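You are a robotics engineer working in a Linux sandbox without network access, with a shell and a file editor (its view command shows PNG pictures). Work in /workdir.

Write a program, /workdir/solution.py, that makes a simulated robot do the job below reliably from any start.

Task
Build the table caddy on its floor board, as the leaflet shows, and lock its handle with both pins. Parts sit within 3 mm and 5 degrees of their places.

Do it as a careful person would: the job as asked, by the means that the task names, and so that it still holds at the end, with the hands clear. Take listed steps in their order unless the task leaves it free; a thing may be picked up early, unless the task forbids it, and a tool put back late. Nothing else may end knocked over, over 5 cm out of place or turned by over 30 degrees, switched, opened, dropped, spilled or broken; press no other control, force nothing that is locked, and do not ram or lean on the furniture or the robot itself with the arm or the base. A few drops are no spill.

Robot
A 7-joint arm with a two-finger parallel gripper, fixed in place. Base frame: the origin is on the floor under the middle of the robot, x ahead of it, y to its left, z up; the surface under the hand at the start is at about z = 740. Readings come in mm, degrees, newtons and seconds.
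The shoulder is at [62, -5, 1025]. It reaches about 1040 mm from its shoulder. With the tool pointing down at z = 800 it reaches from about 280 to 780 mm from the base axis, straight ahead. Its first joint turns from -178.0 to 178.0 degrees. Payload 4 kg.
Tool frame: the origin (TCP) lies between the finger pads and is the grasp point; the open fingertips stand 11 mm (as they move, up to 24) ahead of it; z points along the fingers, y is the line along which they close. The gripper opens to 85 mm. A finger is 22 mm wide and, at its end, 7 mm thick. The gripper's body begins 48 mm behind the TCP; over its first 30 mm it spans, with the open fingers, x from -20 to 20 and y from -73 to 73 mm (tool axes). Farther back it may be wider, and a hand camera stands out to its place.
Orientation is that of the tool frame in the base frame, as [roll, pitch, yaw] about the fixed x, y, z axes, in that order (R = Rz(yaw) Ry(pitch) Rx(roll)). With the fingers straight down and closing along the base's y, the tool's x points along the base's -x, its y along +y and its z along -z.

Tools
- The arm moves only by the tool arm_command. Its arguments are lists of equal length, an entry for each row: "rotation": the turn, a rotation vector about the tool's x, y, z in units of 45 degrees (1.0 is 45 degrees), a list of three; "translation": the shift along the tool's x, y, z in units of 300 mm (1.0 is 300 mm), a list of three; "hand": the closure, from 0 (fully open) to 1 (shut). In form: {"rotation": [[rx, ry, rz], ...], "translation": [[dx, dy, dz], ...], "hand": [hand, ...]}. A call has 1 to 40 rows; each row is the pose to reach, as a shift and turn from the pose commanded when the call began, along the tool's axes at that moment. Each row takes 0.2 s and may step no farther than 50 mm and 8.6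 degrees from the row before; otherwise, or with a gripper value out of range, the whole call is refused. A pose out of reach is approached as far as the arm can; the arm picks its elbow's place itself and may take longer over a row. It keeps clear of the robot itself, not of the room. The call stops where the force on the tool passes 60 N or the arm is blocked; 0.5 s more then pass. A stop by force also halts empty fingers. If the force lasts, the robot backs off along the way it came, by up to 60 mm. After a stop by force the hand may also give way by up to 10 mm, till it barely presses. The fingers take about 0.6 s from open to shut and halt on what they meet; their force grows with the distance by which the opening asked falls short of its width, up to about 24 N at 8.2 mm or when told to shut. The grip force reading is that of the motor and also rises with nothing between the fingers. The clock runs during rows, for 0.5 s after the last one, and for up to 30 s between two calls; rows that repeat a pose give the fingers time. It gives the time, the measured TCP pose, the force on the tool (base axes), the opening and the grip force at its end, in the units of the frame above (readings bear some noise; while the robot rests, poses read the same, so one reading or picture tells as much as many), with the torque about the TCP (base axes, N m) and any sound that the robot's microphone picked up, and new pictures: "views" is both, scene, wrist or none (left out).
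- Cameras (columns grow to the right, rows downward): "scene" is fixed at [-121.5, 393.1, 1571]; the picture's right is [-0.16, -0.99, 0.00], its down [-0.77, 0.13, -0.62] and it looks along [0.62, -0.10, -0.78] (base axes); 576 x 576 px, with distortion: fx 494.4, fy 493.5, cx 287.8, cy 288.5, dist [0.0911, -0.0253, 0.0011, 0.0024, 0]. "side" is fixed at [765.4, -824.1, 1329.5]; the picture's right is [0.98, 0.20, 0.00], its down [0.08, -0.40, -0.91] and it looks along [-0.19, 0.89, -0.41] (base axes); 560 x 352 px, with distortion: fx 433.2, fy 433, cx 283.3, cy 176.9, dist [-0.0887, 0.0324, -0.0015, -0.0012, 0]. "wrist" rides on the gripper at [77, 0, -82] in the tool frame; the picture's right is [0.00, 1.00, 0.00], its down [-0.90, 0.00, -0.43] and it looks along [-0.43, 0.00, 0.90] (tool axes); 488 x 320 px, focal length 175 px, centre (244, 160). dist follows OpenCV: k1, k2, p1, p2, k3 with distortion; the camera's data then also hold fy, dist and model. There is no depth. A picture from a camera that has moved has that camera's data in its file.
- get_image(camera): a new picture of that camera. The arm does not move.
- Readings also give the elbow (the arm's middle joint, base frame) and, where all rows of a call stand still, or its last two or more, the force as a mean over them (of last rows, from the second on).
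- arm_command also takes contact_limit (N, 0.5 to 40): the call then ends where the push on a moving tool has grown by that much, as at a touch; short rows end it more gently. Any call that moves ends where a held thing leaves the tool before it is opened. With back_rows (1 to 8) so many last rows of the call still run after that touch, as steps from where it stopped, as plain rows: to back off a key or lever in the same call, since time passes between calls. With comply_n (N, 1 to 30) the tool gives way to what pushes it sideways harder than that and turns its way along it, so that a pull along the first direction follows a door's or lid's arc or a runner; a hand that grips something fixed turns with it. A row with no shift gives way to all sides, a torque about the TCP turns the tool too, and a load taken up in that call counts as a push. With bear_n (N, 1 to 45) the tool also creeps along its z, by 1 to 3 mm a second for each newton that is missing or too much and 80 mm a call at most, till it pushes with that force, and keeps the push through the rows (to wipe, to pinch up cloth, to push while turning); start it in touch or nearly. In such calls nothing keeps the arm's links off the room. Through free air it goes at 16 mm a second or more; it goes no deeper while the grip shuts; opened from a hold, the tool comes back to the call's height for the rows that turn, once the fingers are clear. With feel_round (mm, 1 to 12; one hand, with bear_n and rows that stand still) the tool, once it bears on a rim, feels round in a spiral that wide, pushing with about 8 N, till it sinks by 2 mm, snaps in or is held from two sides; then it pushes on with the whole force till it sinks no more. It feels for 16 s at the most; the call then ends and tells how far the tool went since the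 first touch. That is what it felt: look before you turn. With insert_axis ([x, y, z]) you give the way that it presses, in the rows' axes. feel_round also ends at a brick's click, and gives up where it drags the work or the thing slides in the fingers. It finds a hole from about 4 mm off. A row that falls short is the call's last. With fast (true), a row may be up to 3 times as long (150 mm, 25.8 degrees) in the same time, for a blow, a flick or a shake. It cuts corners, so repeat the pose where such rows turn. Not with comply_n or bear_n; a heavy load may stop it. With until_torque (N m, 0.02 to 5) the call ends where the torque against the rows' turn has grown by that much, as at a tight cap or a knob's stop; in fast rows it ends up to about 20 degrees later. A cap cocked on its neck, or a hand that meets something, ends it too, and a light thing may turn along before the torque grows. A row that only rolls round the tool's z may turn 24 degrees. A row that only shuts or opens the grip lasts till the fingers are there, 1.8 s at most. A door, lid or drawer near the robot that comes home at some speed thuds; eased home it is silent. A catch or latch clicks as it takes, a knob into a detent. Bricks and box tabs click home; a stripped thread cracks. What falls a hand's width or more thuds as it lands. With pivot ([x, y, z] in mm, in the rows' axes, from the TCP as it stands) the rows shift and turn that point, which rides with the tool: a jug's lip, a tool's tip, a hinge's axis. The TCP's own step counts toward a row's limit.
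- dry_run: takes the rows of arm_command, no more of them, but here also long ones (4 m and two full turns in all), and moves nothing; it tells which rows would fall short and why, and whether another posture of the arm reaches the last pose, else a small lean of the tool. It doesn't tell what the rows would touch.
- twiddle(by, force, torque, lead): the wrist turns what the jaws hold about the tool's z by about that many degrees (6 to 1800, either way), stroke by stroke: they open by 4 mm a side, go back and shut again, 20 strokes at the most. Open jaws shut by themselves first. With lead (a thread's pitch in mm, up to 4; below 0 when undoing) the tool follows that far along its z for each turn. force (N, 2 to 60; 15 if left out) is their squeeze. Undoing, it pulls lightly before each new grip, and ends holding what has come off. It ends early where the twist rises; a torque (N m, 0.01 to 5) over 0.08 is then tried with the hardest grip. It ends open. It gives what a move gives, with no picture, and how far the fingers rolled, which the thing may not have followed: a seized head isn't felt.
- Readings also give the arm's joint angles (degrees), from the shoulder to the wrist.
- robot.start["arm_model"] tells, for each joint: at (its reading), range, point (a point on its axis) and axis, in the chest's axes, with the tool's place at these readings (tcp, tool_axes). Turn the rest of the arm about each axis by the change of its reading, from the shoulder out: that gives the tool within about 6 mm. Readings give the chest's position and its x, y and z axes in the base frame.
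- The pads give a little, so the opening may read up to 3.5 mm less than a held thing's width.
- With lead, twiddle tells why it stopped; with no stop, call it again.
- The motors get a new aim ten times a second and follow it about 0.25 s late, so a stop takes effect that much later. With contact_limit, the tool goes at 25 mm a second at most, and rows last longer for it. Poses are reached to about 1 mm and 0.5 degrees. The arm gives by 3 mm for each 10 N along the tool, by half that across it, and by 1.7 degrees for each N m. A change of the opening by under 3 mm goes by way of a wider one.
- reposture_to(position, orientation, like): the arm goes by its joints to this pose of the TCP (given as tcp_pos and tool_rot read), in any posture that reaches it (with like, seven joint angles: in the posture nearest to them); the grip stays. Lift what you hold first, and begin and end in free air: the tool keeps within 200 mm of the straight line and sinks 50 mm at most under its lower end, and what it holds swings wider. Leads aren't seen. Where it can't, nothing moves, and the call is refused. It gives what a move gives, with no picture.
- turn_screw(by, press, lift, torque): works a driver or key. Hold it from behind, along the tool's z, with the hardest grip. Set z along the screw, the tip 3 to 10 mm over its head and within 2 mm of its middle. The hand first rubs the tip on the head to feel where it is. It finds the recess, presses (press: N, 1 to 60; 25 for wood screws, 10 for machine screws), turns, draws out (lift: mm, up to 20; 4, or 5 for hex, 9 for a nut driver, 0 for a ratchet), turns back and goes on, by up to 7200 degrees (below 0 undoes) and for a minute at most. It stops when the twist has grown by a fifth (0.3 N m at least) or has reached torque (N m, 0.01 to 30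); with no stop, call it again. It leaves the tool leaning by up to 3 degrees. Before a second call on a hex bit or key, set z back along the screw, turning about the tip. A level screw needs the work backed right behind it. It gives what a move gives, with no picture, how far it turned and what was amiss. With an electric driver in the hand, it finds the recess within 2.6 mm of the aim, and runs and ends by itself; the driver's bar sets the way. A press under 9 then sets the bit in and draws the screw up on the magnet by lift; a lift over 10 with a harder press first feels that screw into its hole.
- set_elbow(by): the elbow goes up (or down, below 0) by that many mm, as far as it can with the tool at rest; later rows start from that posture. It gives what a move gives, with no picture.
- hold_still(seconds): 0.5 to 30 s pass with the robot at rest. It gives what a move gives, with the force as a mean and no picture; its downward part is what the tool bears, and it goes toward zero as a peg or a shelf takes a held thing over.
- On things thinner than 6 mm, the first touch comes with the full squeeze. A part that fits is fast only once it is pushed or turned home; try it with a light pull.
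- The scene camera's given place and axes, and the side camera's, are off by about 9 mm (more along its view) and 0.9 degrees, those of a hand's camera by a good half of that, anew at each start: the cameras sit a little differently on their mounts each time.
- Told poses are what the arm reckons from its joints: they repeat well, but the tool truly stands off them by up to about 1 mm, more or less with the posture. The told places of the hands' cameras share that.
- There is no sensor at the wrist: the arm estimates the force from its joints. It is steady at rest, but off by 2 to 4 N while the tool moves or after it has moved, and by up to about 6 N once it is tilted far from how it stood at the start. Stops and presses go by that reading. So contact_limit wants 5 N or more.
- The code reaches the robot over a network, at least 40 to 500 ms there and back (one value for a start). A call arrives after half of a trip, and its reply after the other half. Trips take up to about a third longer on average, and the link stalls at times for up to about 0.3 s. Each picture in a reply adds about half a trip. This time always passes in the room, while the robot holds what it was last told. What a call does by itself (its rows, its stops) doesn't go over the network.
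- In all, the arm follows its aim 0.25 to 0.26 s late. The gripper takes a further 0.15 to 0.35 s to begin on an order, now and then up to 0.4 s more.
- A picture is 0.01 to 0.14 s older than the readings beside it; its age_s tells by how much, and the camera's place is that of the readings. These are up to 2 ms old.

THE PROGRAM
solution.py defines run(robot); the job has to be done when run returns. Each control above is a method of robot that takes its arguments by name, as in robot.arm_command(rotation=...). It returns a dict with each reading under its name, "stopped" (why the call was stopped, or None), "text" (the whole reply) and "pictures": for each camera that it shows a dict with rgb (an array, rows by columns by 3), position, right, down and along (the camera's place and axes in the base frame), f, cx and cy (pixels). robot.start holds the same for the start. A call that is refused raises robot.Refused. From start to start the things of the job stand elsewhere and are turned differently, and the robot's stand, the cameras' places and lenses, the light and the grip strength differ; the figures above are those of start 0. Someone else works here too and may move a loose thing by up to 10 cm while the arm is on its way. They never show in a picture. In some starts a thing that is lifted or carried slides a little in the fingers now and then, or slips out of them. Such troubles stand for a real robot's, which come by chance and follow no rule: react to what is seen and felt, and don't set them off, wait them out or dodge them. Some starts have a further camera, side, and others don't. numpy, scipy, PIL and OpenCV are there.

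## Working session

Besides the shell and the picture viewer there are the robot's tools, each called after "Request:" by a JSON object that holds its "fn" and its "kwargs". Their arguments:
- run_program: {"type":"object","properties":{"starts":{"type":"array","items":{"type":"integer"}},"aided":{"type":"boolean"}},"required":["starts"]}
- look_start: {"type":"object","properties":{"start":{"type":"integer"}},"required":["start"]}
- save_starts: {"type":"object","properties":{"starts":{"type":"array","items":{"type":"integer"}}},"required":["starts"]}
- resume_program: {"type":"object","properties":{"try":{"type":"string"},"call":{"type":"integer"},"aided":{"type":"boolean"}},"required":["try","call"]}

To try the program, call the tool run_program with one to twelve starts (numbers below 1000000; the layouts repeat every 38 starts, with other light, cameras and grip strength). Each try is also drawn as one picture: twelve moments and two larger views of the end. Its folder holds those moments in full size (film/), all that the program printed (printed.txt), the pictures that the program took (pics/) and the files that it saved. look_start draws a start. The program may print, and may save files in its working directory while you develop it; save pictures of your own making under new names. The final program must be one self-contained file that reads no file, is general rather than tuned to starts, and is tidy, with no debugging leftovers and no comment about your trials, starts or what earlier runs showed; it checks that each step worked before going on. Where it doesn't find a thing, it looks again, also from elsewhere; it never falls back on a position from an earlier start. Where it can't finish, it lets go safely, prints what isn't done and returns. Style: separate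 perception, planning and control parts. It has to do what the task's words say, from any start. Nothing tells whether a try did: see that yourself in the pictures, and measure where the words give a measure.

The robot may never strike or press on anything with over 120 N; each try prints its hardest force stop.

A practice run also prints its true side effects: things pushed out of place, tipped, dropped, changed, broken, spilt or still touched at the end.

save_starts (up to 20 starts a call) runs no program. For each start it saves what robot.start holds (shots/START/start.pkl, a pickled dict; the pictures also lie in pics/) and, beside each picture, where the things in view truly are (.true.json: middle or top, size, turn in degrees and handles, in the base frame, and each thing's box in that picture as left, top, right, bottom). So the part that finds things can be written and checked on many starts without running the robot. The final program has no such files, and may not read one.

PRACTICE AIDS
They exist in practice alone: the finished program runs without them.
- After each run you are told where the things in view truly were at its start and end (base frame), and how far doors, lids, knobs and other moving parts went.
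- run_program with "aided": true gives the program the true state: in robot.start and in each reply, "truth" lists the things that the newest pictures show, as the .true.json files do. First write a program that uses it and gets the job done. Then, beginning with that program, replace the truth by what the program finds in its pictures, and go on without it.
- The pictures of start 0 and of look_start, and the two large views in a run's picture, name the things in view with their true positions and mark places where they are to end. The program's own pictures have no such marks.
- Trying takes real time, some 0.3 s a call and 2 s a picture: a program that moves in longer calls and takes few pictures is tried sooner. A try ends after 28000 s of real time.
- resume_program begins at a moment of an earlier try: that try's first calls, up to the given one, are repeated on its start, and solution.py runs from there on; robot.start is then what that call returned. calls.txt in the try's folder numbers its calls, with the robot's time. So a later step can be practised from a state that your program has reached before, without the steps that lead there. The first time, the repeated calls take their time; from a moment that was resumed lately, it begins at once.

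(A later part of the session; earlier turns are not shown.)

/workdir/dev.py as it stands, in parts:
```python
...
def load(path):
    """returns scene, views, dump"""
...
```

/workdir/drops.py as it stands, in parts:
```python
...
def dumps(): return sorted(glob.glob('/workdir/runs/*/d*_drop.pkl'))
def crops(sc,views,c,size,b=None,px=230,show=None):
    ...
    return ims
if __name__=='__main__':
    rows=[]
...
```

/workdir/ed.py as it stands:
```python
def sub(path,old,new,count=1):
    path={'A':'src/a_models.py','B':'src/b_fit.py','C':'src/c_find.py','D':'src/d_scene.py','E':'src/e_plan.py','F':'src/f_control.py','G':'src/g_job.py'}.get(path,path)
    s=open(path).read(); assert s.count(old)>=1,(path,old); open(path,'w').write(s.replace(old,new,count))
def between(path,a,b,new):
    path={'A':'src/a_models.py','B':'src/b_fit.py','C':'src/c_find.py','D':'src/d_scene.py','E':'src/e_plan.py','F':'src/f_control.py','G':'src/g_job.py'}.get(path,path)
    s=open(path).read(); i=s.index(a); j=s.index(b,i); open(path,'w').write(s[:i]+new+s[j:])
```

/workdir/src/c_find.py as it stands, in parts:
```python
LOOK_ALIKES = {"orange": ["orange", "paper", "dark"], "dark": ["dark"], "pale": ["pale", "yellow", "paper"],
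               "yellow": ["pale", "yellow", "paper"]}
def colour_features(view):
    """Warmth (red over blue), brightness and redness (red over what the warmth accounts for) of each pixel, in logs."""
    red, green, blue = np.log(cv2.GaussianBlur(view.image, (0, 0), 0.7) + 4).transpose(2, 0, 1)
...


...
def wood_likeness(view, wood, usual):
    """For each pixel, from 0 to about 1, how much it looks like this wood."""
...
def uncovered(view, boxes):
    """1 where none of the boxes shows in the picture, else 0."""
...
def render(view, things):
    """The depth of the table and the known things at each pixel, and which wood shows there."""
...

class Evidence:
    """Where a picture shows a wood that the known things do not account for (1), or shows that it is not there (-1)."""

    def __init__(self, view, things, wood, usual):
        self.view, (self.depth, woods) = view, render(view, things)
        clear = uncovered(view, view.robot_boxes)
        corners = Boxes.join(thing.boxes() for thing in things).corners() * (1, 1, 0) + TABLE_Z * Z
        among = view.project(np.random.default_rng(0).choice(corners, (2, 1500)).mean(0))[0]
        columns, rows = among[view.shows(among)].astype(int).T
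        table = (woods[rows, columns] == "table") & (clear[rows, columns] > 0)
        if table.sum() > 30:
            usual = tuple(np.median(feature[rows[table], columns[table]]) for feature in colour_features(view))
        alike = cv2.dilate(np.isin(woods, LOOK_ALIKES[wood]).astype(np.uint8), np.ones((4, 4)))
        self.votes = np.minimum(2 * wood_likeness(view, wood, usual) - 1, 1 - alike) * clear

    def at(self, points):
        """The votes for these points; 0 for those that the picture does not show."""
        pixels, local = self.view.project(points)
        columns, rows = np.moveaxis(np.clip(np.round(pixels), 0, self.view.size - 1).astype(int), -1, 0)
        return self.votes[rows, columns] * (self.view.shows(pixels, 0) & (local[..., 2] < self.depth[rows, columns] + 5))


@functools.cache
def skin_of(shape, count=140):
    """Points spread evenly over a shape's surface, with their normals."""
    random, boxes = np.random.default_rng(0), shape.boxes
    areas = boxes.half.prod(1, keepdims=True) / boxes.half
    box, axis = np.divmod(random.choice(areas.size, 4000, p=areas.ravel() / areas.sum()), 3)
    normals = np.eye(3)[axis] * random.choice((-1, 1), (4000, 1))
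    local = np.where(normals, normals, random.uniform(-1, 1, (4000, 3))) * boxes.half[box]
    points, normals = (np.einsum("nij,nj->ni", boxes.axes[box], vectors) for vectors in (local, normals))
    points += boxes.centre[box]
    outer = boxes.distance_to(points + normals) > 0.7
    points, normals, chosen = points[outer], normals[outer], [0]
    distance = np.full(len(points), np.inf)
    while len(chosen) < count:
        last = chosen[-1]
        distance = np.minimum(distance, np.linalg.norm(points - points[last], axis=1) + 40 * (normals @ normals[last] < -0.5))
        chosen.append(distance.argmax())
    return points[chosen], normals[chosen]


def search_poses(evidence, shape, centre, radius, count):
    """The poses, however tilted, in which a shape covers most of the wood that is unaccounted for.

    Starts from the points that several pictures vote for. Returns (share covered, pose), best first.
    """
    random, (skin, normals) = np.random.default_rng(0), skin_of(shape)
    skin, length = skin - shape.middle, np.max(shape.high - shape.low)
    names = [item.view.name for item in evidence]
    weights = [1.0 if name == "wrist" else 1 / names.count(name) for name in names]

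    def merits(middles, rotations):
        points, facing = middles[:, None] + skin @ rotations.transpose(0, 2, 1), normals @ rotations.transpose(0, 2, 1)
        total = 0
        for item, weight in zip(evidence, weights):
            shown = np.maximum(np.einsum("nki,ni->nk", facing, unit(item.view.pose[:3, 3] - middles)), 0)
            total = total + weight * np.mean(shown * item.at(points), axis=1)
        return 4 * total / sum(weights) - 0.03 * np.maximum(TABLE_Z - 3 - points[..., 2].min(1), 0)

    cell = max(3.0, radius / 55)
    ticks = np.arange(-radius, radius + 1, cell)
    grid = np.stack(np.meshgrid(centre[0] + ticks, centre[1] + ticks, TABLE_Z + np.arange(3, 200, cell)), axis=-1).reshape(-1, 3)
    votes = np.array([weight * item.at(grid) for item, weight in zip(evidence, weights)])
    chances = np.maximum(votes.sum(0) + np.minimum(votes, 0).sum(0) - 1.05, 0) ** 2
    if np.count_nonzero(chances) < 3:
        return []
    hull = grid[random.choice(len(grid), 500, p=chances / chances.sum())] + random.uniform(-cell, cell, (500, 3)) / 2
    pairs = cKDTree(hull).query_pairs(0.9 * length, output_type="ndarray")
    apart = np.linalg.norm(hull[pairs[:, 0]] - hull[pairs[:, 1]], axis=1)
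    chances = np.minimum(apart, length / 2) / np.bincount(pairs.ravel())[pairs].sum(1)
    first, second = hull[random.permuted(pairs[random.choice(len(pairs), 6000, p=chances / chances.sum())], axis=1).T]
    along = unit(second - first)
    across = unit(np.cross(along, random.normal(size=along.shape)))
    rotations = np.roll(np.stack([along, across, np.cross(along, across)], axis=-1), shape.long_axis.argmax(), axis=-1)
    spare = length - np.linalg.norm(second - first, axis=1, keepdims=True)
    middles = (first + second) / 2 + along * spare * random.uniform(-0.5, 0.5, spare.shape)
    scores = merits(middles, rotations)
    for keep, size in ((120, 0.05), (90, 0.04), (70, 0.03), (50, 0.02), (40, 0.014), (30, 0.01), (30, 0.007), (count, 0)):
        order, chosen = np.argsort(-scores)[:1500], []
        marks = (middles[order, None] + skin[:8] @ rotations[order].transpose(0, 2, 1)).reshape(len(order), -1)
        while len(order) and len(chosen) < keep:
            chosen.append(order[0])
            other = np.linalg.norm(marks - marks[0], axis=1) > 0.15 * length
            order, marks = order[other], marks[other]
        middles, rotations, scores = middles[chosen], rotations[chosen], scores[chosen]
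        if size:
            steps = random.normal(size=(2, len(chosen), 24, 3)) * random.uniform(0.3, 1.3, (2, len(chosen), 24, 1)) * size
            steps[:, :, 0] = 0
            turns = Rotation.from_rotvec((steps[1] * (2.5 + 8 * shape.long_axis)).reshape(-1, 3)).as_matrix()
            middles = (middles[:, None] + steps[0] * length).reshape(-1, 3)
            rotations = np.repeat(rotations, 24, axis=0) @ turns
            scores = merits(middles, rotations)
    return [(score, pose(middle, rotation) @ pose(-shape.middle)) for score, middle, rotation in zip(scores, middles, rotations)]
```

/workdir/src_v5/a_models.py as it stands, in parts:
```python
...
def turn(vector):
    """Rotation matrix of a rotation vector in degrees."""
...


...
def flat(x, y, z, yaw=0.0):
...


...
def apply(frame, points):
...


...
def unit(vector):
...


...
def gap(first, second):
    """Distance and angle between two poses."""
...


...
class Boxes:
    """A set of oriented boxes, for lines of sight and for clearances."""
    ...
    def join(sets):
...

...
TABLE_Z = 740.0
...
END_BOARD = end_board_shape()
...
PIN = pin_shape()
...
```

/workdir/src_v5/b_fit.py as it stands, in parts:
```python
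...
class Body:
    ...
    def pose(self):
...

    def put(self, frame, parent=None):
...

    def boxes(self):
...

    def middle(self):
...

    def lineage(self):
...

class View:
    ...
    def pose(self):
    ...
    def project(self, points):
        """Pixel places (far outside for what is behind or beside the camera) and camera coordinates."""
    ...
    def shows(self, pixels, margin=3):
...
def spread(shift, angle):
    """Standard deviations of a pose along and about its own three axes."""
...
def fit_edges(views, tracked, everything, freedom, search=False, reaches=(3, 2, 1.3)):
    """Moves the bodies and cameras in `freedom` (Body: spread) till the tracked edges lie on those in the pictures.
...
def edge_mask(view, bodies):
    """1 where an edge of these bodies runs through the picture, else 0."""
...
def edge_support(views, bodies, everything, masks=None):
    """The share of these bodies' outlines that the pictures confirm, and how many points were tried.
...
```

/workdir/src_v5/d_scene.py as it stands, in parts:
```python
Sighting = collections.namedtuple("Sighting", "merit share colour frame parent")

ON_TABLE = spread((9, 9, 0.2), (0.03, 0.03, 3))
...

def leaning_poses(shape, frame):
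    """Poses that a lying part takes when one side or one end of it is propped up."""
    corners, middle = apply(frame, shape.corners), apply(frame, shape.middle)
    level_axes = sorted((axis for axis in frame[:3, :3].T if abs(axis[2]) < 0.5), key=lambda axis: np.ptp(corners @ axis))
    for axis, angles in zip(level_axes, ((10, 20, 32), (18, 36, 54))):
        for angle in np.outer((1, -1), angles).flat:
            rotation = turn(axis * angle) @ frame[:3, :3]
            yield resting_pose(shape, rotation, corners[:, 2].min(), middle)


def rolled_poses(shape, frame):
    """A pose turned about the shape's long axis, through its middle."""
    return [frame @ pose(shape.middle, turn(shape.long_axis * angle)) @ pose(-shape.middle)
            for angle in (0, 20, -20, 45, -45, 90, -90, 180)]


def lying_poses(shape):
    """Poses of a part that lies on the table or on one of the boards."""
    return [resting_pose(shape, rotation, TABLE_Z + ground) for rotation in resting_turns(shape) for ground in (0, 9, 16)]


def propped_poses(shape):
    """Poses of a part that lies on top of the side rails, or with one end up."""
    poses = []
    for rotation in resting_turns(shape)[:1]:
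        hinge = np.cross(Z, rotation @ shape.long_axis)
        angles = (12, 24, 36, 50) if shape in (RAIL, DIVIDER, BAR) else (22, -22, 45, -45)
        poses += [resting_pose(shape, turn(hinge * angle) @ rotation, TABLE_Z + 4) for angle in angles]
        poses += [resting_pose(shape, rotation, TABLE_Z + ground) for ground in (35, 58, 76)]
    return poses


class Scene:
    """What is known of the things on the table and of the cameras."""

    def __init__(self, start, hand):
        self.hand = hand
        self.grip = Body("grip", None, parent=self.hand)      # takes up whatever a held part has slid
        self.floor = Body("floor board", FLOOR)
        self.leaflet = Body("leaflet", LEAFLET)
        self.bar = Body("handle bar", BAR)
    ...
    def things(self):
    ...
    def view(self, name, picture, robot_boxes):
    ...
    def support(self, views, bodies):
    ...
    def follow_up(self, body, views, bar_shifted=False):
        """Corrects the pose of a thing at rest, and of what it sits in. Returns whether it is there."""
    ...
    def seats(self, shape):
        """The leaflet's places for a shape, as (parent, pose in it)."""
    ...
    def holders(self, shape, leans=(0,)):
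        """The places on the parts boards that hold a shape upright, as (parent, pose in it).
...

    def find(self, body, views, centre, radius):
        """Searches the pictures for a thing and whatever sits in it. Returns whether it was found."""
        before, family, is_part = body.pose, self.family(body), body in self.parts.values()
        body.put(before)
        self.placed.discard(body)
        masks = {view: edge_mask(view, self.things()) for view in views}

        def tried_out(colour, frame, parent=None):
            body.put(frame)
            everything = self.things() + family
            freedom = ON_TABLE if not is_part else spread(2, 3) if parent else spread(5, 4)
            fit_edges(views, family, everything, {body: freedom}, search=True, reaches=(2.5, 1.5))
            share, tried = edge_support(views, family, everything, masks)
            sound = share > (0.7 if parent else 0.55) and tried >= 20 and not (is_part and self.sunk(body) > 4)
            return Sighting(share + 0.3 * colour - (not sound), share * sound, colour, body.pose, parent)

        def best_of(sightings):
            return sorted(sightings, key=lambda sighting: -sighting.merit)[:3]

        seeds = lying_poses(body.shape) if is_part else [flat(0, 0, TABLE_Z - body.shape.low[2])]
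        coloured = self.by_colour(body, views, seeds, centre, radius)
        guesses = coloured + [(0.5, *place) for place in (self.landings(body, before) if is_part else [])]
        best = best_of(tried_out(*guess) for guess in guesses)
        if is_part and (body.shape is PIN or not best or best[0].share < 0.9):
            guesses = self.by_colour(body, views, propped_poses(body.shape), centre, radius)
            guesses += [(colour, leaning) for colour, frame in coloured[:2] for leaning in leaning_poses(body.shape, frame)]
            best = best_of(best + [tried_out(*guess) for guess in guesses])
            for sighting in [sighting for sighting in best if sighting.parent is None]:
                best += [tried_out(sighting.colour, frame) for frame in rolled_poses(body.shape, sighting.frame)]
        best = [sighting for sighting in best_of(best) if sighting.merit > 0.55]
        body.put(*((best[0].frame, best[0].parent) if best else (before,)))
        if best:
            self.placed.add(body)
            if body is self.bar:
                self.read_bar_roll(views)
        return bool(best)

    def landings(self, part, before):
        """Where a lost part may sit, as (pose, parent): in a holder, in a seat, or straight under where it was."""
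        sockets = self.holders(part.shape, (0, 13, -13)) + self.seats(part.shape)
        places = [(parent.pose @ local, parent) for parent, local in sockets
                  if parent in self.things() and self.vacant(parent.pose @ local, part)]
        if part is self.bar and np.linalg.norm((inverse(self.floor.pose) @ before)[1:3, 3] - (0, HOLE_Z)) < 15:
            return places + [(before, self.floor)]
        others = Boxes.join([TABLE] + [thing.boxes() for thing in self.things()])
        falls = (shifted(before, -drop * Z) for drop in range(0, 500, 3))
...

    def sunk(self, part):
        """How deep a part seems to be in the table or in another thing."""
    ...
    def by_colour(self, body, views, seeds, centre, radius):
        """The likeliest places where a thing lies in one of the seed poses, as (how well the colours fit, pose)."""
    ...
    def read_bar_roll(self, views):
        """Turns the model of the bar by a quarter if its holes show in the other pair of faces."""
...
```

```bash
cd /workdir && cat > e5.py <<'EOF'
from ed import *
between('C','    for keep, size in ((120','        if size:','''    for keep, size in ((120, 0.05), (90, 0.04), (70, 0.03), (50, 0.02), (40, 0.014), (30, 0.01), (30, 0.007), (count, 0)):
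        ranks, chosen = scores.copy(), []
        marks = (middles[:, None] + skin[:8] @ rotations.transpose(0, 2, 1)).reshape(len(ranks), -1)
        while len(chosen) < keep:       # the best, but not all at one place
            chosen.append(ranks.argmax())
            ranks -= 1.2 / keep * (np.linalg.norm(middles - middles[chosen[-1]], axis=1) < length / 2)
            ranks[np.linalg.norm(marks - marks[chosen[-1]], axis=1) < 0.2 * length] = -np.inf
        middles, rotations, scores = middles[chosen], rotations[chosen], scores[chosen]
''')
between('D','def leaning_poses','def rolled_poses','')
between('D','def rolled_poses','def lying_poses','''def flipped_poses(shape, frame):
    """A pose turned about the shape's long axis or end for end, through its middle."""
    turns = [shape.long_axis * angle for angle in (90, 180, 25, -25)] + [Y * 180] * (shape in (END_BOARD, PIN))
    return [frame @ pose(shape.middle, turn(vector)) @ pose(-shape.middle) for vector in turns]


''')
between('D','def propped_poses','class Scene','')
between('D','    def find(self, body','    def landings','''    def find(self, body, views, centre, radius):
        """Searches the pictures for a thing and whatever sits in it. Returns whether it was found."""
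        before, family, is_part = body.pose, self.family(body), body in self.parts.values()
        body.put(before)
        self.placed.discard(body)
        masks = {view: edge_mask(view, self.things()) for view in views}
        evidence = Evidence(views, self.things(), body.shape, self.usual) if is_part else None

        def tried_out(colour, frame, parent=None):
            body.put(frame)
            everything = self.things() + family
            freedom = ON_TABLE if not is_part else spread(2, 3) if parent else spread(5, 4)
            fit_edges(views, family, everything, {body: freedom}, search=True, reaches=(2.5, 1.5))
            shares, tried = np.transpose([edge_support([view], family, everything, masks) for view in views])
            share = shares @ tried / max(tried.sum(), 1)
            sound = share > (0.7 if parent else 0.55) and tried.sum() >= 20
            if is_part:
                colour = evidence.covered(body.middle()[None], body.pose[None, :3, :3])[0]
                witnesses = {view if view.name == "wrist" else view.name for view, count in zip(views, shares * tried) if count > 8}
                sound = sound and len(witnesses) > 1 and colour > -0.1 and self.sunk(body) < 4
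            return Sighting(share + 0.3 * colour - (not sound), share * sound, body.pose, parent)

        def best_of(sightings):
            return sorted(sightings, key=lambda sighting: -sighting.merit)[:3]

        seeds = lying_poses(body.shape) if is_part else [flat(0, 0, TABLE_Z - body.shape.low[2])]
        guesses = self.by_colour(body, views, seeds, centre, radius)
        guesses += [(0, *place) for place in (self.landings(body, before) if is_part else [])]
        best = best_of(tried_out(*guess) for guess in guesses)
        if is_part and (body.shape is PIN or not best or best[0].share < 0.9):
            best = best_of(best + [tried_out(0, frame) for frame in search_poses(evidence, centre, radius, 14)])
            for sighting in [sighting for sighting in best if sighting.parent is None]:
                best += [tried_out(0, frame) for frame in flipped_poses(body.shape, sighting.frame)]
        best = [sighting for sighting in best_of(best) if sighting.merit > 0.55]
        body.put(*((best[0].frame, best[0].parent) if best else (before,)))
        if best:
            self.placed.add(body)
            if body is self.bar:
                self.read_bar_roll(views)
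        return bool(best)

''')
sub('D','"merit share colour frame parent"','"merit share frame parent"')
between('C','class Evidence:','@functools.cache','''class Votes:
    """Where a picture shows a wood that the known things do not account for (1), or shows that it is not there (-1)."""

    def __init__(self, view, things, wood, usual):
        self.view, (self.depth, woods) = view, render(view, things)
        clear = uncovered(view, view.robot_boxes)
        corners = Boxes.join(thing.boxes() for thing in things).corners() * (1, 1, 0) + TABLE_Z * Z
        among = view.project(np.random.default_rng(0).choice(corners, (2, 1500)).mean(0))[0]
        columns, rows = among[view.shows(among)].astype(int).T
        table = (woods[rows, columns] == "table") & (clear[rows, columns] > 0)
        if table.sum() > 30:
            usual = tuple(np.median(feature[rows[table], columns[table]]) for feature in colour_features(view))
        alike = cv2.dilate(np.isin(woods, LOOK_ALIKES[wood]).astype(np.uint8), np.ones((4, 4)))
        self.votes = np.minimum(2 * wood_likeness(view, wood, usual) - 1, 1 - alike) * clear

    def at(self, points):
        """The votes for these points; 0 for those that the picture does not show."""
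        pixels, local = self.view.project(points)
        columns, rows = np.moveaxis(np.clip(np.round(pixels), 0, self.view.size - 1).astype(int), -1, 0)
        return self.votes[rows, columns] * (self.view.shows(pixels, 0) & (local[..., 2] < self.depth[rows, columns] + 5))


class Evidence:
    """What the colours in some pictures say of a lost part."""

    def __init__(self, views, things, shape, usual):
        self.shape, names = shape, [view.name for view in views]
        self.voters = [Votes(view, things, shape.wood, usual[view.name]) for view in views]
        self.weights = [1.0 if name == "wrist" else 1 / names.count(name) for name in names]

    def hull(self, points):
        """For each point, how clearly several pictures show the part's wood there."""
        votes = np.array([weight * voter.at(points) for voter, weight in zip(self.voters, self.weights)])
        return np.maximum(votes.sum(0) + np.minimum(votes, 0).sum(0) - 1.05, 0)

    def covered(self, middles, rotations):
        """For each pose, how much of that wood the part covers, less what else it covers; about 1 at best."""
        points, facing = (vectors @ rotations.transpose(0, 2, 1) for vectors in skin_of(self.shape))
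        points += middles[:, None]
        total = 0
        for voter, weight in zip(self.voters, self.weights):
            shown = np.maximum(np.einsum("nki,ni->nk", facing, unit(voter.view.pose[:3, 3] - middles)), 0)
            total += weight * np.mean(shown * voter.at(points), axis=1)
        return 4 * total / sum(self.weights) - 0.03 * np.maximum(TABLE_Z - 3 - points[..., 2].min(1), 0)


''')
sub('C','return points[chosen], normals[chosen]','return points[chosen] - shape.middle, normals[chosen]')
sub('C','''surface, with their normals.''','''surface, from its middle, with their normals.''')
between('C','def search_poses','    cell = max(3.0','''def search_poses(evidence, centre, radius, count):
    """The poses, however tilted, in which a lost part covers most of the wood that is unaccounted for.

    They start out along lines between points that several pictures vote for.
    """
    random, shape = np.random.default_rng(0), evidence.shape
    skin, length = skin_of(shape)[0], np.max(shape.high - shape.low)
''')
between('C','    votes = np.array([weight * item','    if np.count_nonzero','''    chances = evidence.hull(grid) ** 2
''')
sub('C','merits(middles, rotations)','evidence.covered(middles, rotations)',2)
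sub('C','''[(score, pose(middle, rotation) @ pose(-shape.middle)) for score, middle, rotation in zip(scores, middles, rotations)]''','''[pose(middle, rotation) @ pose(-shape.middle) for middle, rotation in zip(middles, rotations)]''')
EOF
python e5.py; cat > t45.py <<'EOF'
from drops import *
import os
F=dumps(); mem=pickle.load(open('v/found.pkl','rb')) if os.path.exists('v/found.pkl') else {}
def prepared(i):
    f=F[i]; sc,views,d=load(f)
    for g,(n,T) in mem.items():
        if g<f and os.path.dirname(g)==os.path.dirname(f): sc.B[n].put(T); sc.placed.add(sc.B[n])
    return sc,views,d
if __name__=='__main__':
  for i in eval(sys.argv[1]):
    sc,views,d=prepared(i); name,spot,nfar,c=d['extra']; b=sc.B[name]; b0=b.pose
    if not c: continue
    tilt=c[0]['tilt']; c=np.array(c[0]['centre'],float); out=f'{i:2d} {name[:9]:9s} tilt{tilt:4d}'
    for vs,cen,rad in ((views[:nfar],spot,240),(views[nfar:],c+(8,-5,0),130)):
        b.put(b0); t=time.time(); r=sc.find(b,vs,cen,rad); t=time.time()-t; e=np.linalg.norm(b.middle()-c)
        out+=f' |{t:3.0f}s {"ok " if r and e<4 else "BAD" if r else "-- "} e{e:4.0f} t{np.degrees(np.arccos(b.pose[2,2])):4.0f} sup{sc.support(vs,[b])[0]:.2f} sunk{sc.sunk(b):.1f}'
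    if r and e<4: mem[F[i]]=(name,b.pose); pickle.dump({**(pickle.load(open('v/found.pkl','rb')) if os.path.exists('v/found.pkl') else {}),**mem},open('v/found.pkl','wb'))
    print(out,flush=True)
EOF
export OMP_NUM_THREADS=1 OPENBLAS_NUM_THREADS=1; (python t45.py "range(0,14)" > v/o1.txt 2>&1 &  python t45.py "range(14,28)" > v/o2.txt 2>&1; wait); cat v/o1.txt v/o2.txt
```

```text
 0 end board tilt  84 |  8s ok  e   1 t  84 sup0.90 sunk0.8 |  9s ok  e   1 t  84 sup0.93 sunk0.9
 1 divider   tilt 105 |  7s ok  e   2 t 104 sup0.90 sunk1.1 |  3s ok  e   1 t 104 sup0.98 sunk1.3
 2 pin 1     tilt 116 |  5s ok  e   3 t 109 sup0.90 sunk0.9 |  5s BAD e   5 t 110 sup0.83 sunk2.3
 3 end board tilt  36 |  8s --  e 146 t   0 sup0.40 sunk0.0 |  8s --  e 146 t   0 sup0.40 sunk0.0
 4 side rail tilt  93 |  5s ok  e   3 t  92 sup0.92 sunk0.3 |  4s ok  e   2 t  92 sup0.91 sunk0.4
 5 pin 2     tilt  90 |  5s ok  e   2 t  94 sup0.96 sunk1.7 |  6s ok  e   3 t  94 sup0.95 sunk0.8
 6 side rail tilt  86 |  5s ok  e   1 t  86 sup0.93 sunk0.3 |  5s ok  e   1 t  87 sup0.93 sunk0.3
 7 pin 1     tilt  90 |  5s ok  e   1 t  92 sup0.97 sunk0.0 |  5s ok  e   0 t  91 sup0.92 sunk0.0
 8 end board tilt  89 |  3s ok  e   1 t  89 sup0.94 sunk0.0 |  3s ok  e   1 t  89 sup0.96 sunk0.0
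10 pin 1     tilt  90 |  5s ok  e   3 t  85 sup1.00 sunk3.9 |  5s ok  e   2 t  88 sup0.96 sunk2.0
11 side rail tilt  80 |  5s ok  e   2 t  80 sup0.96 sunk0.6 |  5s ok  e   2 t  80 sup0.98 sunk0.1
12 pin 2     tilt  90 |  5s ok  e   2 t  95 sup0.98 sunk3.3 |  5s ok  e   2 t  94 sup0.97 sunk2.3
13 handle ba tilt   0 |  2s ok  e   1 t   1 sup0.97 sunk1.4 |  3s ok  e   1 t   0 sup0.97 sunk0.8
14 side rail tilt   0 |  5s ok  e   1 t   0 sup0.95 sunk0.6 |  4s ok  e   1 t   0 sup0.94 sunk0.0
15 pin 2     tilt  90 |  5s ok  e   2 t  90 sup0.95 sunk0.0 |  6s ok  e   3 t  90 sup0.95 sunk0.0
16 handle ba tilt 121 |  7s ok  e   1 t 121 sup0.97 sunk0.5 |  8s ok  e   1 t  61 sup0.98 sunk0.8
17 end board tilt 107 |  7s ok  e   1 t 107 sup0.96 sunk1.8 |  8s ok  e   1 t 107 sup0.97 sunk1.8
18 side rail tilt   0 |  5s ok  e   0 t   0 sup0.91 sunk0.0 |  4s ok  e   0 t   0 sup0.97 sunk0.0
19 pin 2     tilt 180 |  4s ok  e   0 t 179 sup1.00 sunk0.0 |  5s ok  e   1 t 179 sup0.99 sunk0.0
20 end board tilt  92 |  8s ok  e   2 t  92 sup0.97 sunk2.0 |  3s ok  e   2 t  92 sup0.92 sunk2.3
21 side rail tilt  90 |  5s ok  e   1 t  89 sup0.97 sunk0.5 |  4s ok  e   1 t  90 sup0.99 sunk0.3
22 pin 2     tilt 106 |  4s ok  e   3 t 103 sup0.86 sunk1.1 |  4s ok  e   1 t 106 sup0.89 sunk0.5
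23 divider   tilt  90 |  3s ok  e   2 t  90 sup0.93 sunk0.4 |  3s ok  e   2 t  90 sup0.94 sunk0.7
24 handle ba tilt   0 |  2s ok  e   1 t   1 sup0.97 sunk0.7 |  3s ok  e   1 t   1 sup0.94 sunk1.0
25 pin 1     tilt 110 |  5s ok  e   2 t 113 sup0.98 sunk2.3 |  4s ok  e   2 t 110 sup0.96 sunk1.6
26 divider   tilt  90 |  7s --  e 266 t   0 sup0.30 sunk0.0 |  3s ok  e   1 t  88 sup0.96 sunk0.4
27 pin 2     tilt   0 |  4s --  e 188 t   0 sup0.28 sunk0.0 |  5s BAD e  24 t  58 sup0.62 sunk0.0
```

```bash
cd /workdir && cat > e6.py <<'EOF'
from ed import *
sub('C','''        self.votes = np.minimum(2 * wood_likeness(view, wood, usual) - 1, 1 - alike) * clear

    def at(self, points):
        """The votes for these points; 0 for those that the picture does not show."""''','''        likeness, smooth = wood_likeness(view, wood, usual), cv2.GaussianBlur(view.image, (0, 0), 0.8)
        slope = np.hypot(*(np.linalg.norm(np.gradient(smooth, axis=axis), axis=2) for axis in (0, 1)))
        strange = cv2.dilate(likeness, np.ones((3, 3))) * (cv2.dilate(edge_mask(view, things), np.ones((3, 3))) < 0.2)
        edges = np.clip(slope / (smooth.mean(2) + 40) / 0.05 - 0.5, 0, 1) * np.minimum(strange, 1) * clear
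        self.edges = cv2.GaussianBlur(cv2.dilate(edges, np.ones((2, 2))), (0, 0), 1.2)
        self.faces = np.minimum(2 * likeness - 1, 1 - alike) * clear

    def at(self, points, votes):
        """The votes for these points; 0 for those that the picture does not show."""''')
sub('C','return self.votes[rows, columns] * (','return votes[rows, columns] * (')
sub('C','''[weight * voter.at(points) for''','''[weight * voter.at(points, np.minimum(voter.faces + voter.edges, 1))
                          for''')
sub('C','''            total += weight * np.mean(shown * voter.at(points), axis=1)
        return 4 * total / sum''','''            total += weight * (4 * np.mean(shown * voter.at(points, voter.faces), axis=1) + voter.at(rim, voter.edges).mean(1))
        return total / sum''')
sub('C','''        points += middles[:, None]
''','''        points, rim = points + middles[:, None], rim + middles[:, None]
''')
sub('C','points, facing = (vectors','points, facing, rim = (vectors')
sub('C','''    return points[chosen] - shape.middle, normals[chosen]''','''    lengths = np.linalg.norm(shape.edges[:, 1] - shape.edges[:, 0], axis=1)
    edge, share = np.divmod(np.interp(np.linspace(0, lengths.sum(), count // 2, False), np.cumsum([0, *lengths]), range(len(lengths) + 1)), 1)
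    ends = shape.edges[edge.astype(int)]
    return points[chosen] - shape.middle, normals[chosen], ends[:, 0] + share[:, None] * (ends[:, 1] - ends[:, 0]) - shape.middle''')
sub('C','''from its middle, with their normals.''','''their normals, and points along its edges; all from its middle.''')
sub('D','''    def landings(self''','''    def review(self, views):
        """Looks for what a falling part may have knocked aside. What shows nowhere else is taken to be covered up."""
        for body in self.things():
            share, tried = self.support(views, [body])
            if share < 0.62 and tried > 40 and body is not self.leaflet and self.hand not in body.lineage():
                if not self.follow_up(body, views):
                    state = body.local, body.anchor, body.parent
                    if not self.find(body, views, body.middle(), 160):
                        body.local, body.anchor, body.parent = state
                        self.placed.add(body)

    def landings(self''')
sub('D','''        sockets = self.holders(part.shape, (0, 13, -13)) + self.seats(part.shape)
''','''        sockets = self.holders(part.shape, (0, 13, -13)) + self.seats(part.shape)
        if part.shape is END_BOARD:
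            sockets += [(kit, local @ pose(rotation=turn(X * lean))) for kit, local in self.holders(END_BOARD) for lean in (6, -6)]
''')
EOF
python e6.py; sed -i 's/e{e:4.0f} t/e{np.round(b.middle()-c).astype(int)} t/' t45.py; cat > t46.py <<'EOF'
from drops import *
f=sys.argv[1]; sc,views,d=load(f); name,(centre,radius)=d['extra'][0],d['extra'][1][:2]; b=sc.B[name]
for x in sc.things(): print(x.name,'%.2f/%d'%sc.support(views,[x]),end='; ')
t=time.time(); sc.review(views); print('\nreview',time.time()-t); r=sc.find(b,views,centre,radius); print(r,time.time()-t)
for x in sc.parts.values():
    if x.shape is b.shape: print(x.name,x.middle(),x.parent and x.parent.name,'%.2f/%d'%sc.support(views,[x]),sc.sunk(x),np.degrees(np.arccos(x.pose[2,2])))
ims=sum([crops(sc,[v],b.middle(),170,b,px=400) for v in views[:3]],[])
cv2.imwrite(sys.argv[2],np.hstack(ims)[...,::-1],[1,88])
EOF
export OMP_NUM_THREADS=1 OPENBLAS_NUM_THREADS=1; ls runs/019_start200/*find* runs/018_start119/*find*; (python t45.py "[2,3,5,10,12,26,27]" > v/o1.txt 2>&1 & (python t46.py runs/018_start119/d055_find.pkl v/b1.jpg; python t46.py $(ls runs/019_start200/*find.pkl | head -1) v/b2.jpg ) > v/o2.txt 2>&1; wait); cat v/o1.txt v/o2.txt
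```

```text
runs/018_start119/d055_find.pkl
runs/018_start119/d061_find.pkl
runs/018_start119/d066_find.pkl
runs/018_start119/d071_find.pkl
runs/018_start119/d076_find.pkl
runs/018_start119/d081_find.pkl
runs/019_start200/d055_find.pkl
runs/019_start200/d061_find.pkl
runs/019_start200/d066_find.pkl
runs/019_start200/d071_find.pkl
runs/019_start200/d076_find.pkl
runs/019_start200/d082_find.pkl
 2 pin 1     tilt 116 |  6s --  e[ 65 -11 218] t   0 sup0.35 sunk0.0 |  6s BAD e[ 5 -1  1] t 117 sup0.86 sunk0.7
 3 end board tilt  36 |  9s --  e[-17  34 141] t   0 sup0.40 sunk0.0 | 10s --  e[-17  34 141] t   0 sup0.40 sunk0.0
 5 pin 2     tilt  90 |  6s ok  e[0 1 0] t  83 sup0.97 sunk1.3 |  6s ok  e[1 1 2] t  95 sup0.95 sunk1.2
10 pin 1     tilt  90 |  5s ok  e[-1  2  0] t  87 sup1.00 sunk0.7 |  6s ok  e[0 2 0] t  88 sup0.97 sunk2.4
12 pin 2     tilt  90 |  6s ok  e[0 0 2] t  96 sup0.98 sunk3.2 |  6s ok  e[1 0 2] t  93 sup0.97 sunk0.5
26 divider   tilt  90 |  3s ok  e[-1  1 -1] t  89 sup0.98 sunk2.5 |  3s ok  e[0 1 0] t  88 sup0.96 sunk0.4
27 pin 2     tilt   0 |  5s --  e[ 18 -15 187] t   0 sup0.28 sunk0.0 |  6s BAD e[ 1  0 22] t 151 sup0.70 sunk0.0
floor board 0.96/329; leaflet 0.87/239; end kit 0.84/559; rail kit 0.90/383; end board 1 0.46/223; side rail 1 0.95/175; side rail 2 0.98/179; divider 0.94/108; pin 1 0.86/35; pin 2 0.92/37; handle bar 0.91/42; 
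review 2.794734477996826
True 8.58360743522644
end board 1 [221.75 665.15 844.68] None 0.95/207 0.6699856542214873 7.810134992084775
end board 2 [194.4  698.07 851.75] None 0.91/169 0.0 26.559199931533893
floor board 1.00/361; leaflet 0.82/172; end kit 0.69/782; rail kit 0.92/191; end board 1 0.40/276; side rail 1 0.96/135; side rail 2 0.93/107; divider 0.96/146; pin 1 0.95/44; pin 2 0.89/44; handle bar 0.93/179; 
review 7.56200909614563
True 9.713435411453247
end board 1 [167.48 661.96 824.  ] None 0.96/378 0.0 39.30269876406488
end board 2 [186.18 594.95 845.28] end kit 0.94/235 0.04623347722529747 7.76111980057358
```

```bash
cd /workdir && cat > t47.py <<'EOF'
from t45 import *
sc,views,d=prepared(3); name,spot,nfar,c=d['extra']; b=sc.B[name]; c=np.array(c[0]['centre'],float)
best=None
for a in (36,-36):
    R=turn(Z*26)@turn(X*a); b.put(pose(c,R)@pose(-b.shape.middle)); fit_edges(views,[b],sc.things()+[b],{b:spread(3,3)},True)
    s=edge_support(views,[b],sc.things()+[b]); print(a,s,b.middle(),sc.sunk(b))
    if best is None or s[0]>best[0]: best=(s[0],b.pose)
b.put(best[1])
for vs in (views[:nfar],views[nfar:]):
    ev=Evidence(vs,sc.things(),b.shape,sc.usual); print('true',ev.covered(b.middle()[None],b.pose[None,:3,:3]))
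    for T in search_poses(ev,c,200,6): print('  ',ev.covered(apply(T,b.shape.middle)[None],T[None,:3,:3]),apply(T,b.shape.middle)-c,min(gap(T@t,b.pose)[1] for t in b.shape.twins))
sel=views[:2]+views[nfar:nfar+5:2]
V={v:Votes(v,sc.things(),'orange',sc.usual[v.name]) for v in sel}
r1=crops(sc,sel,c,160,b,px=250); r2=crops(sc,sel,c,160,px=250,show=lambda v:(np.dstack([V[v].faces*0.5+0.5,V[v].edges,V[v].edges])*255).astype(np.uint8))
sc,views,d=prepared(2); name,spot,nfar,c=d['extra']; b=sc.B[name]; c=np.array(c[0]['centre'],float); sc.find(b,views[nfar:],c,100)
r3=crops(sc,views[:2]+views[nfar:nfar+5:2],c,50,b,px=250)
cv2.imwrite('v/a.jpg',np.vstack([np.hstack(r) for r in (r1,r2,r3)])[...,::-1],[1,88])
EOF
python t47.py
```

```text
36 (np.float64(0.9325280953452225), np.int64(955)) [413.54 200.75 833.93] 4.643649678427007
-36 (np.float64(0.46314618510584676), np.int64(775)) [413.74 194.76 840.63] 7.360510963785718
true [0.55]
   [0.57] [ 1.87  1.02 -2.58] 2.858929709450446
   [0.56] [-1.56  2.62  2.06] 4.579067334218572
   [0.3] [-13.06  71.9  -69.61] 137.43606781409332
   [0.2] [-16.33 -16.38 100.58] 67.149523909418
   [0.17] [-57.59  83.4   52.04] 90.85756430298846
   [0.1] [ 42.26 -79.2  -34.16] 113.24900659760652
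true [0.66]
   [0.68] [ 1.76  1.45 -1.27] 1.6261790038198827
   [0.66] [-0.25  2.6  -0.03] 2.7702087776011997
   [0.36] [-15.77  70.43 -73.36] 138.40811383860432
   [0.6] [ 0.51 -4.3  -8.21] 11.356070213693911
   [0.18] [-49.21  89.49  26.26] 88.73201213328508
   [0.18] [ -5.1   -3.78 105.14] 92.07379215703513
```

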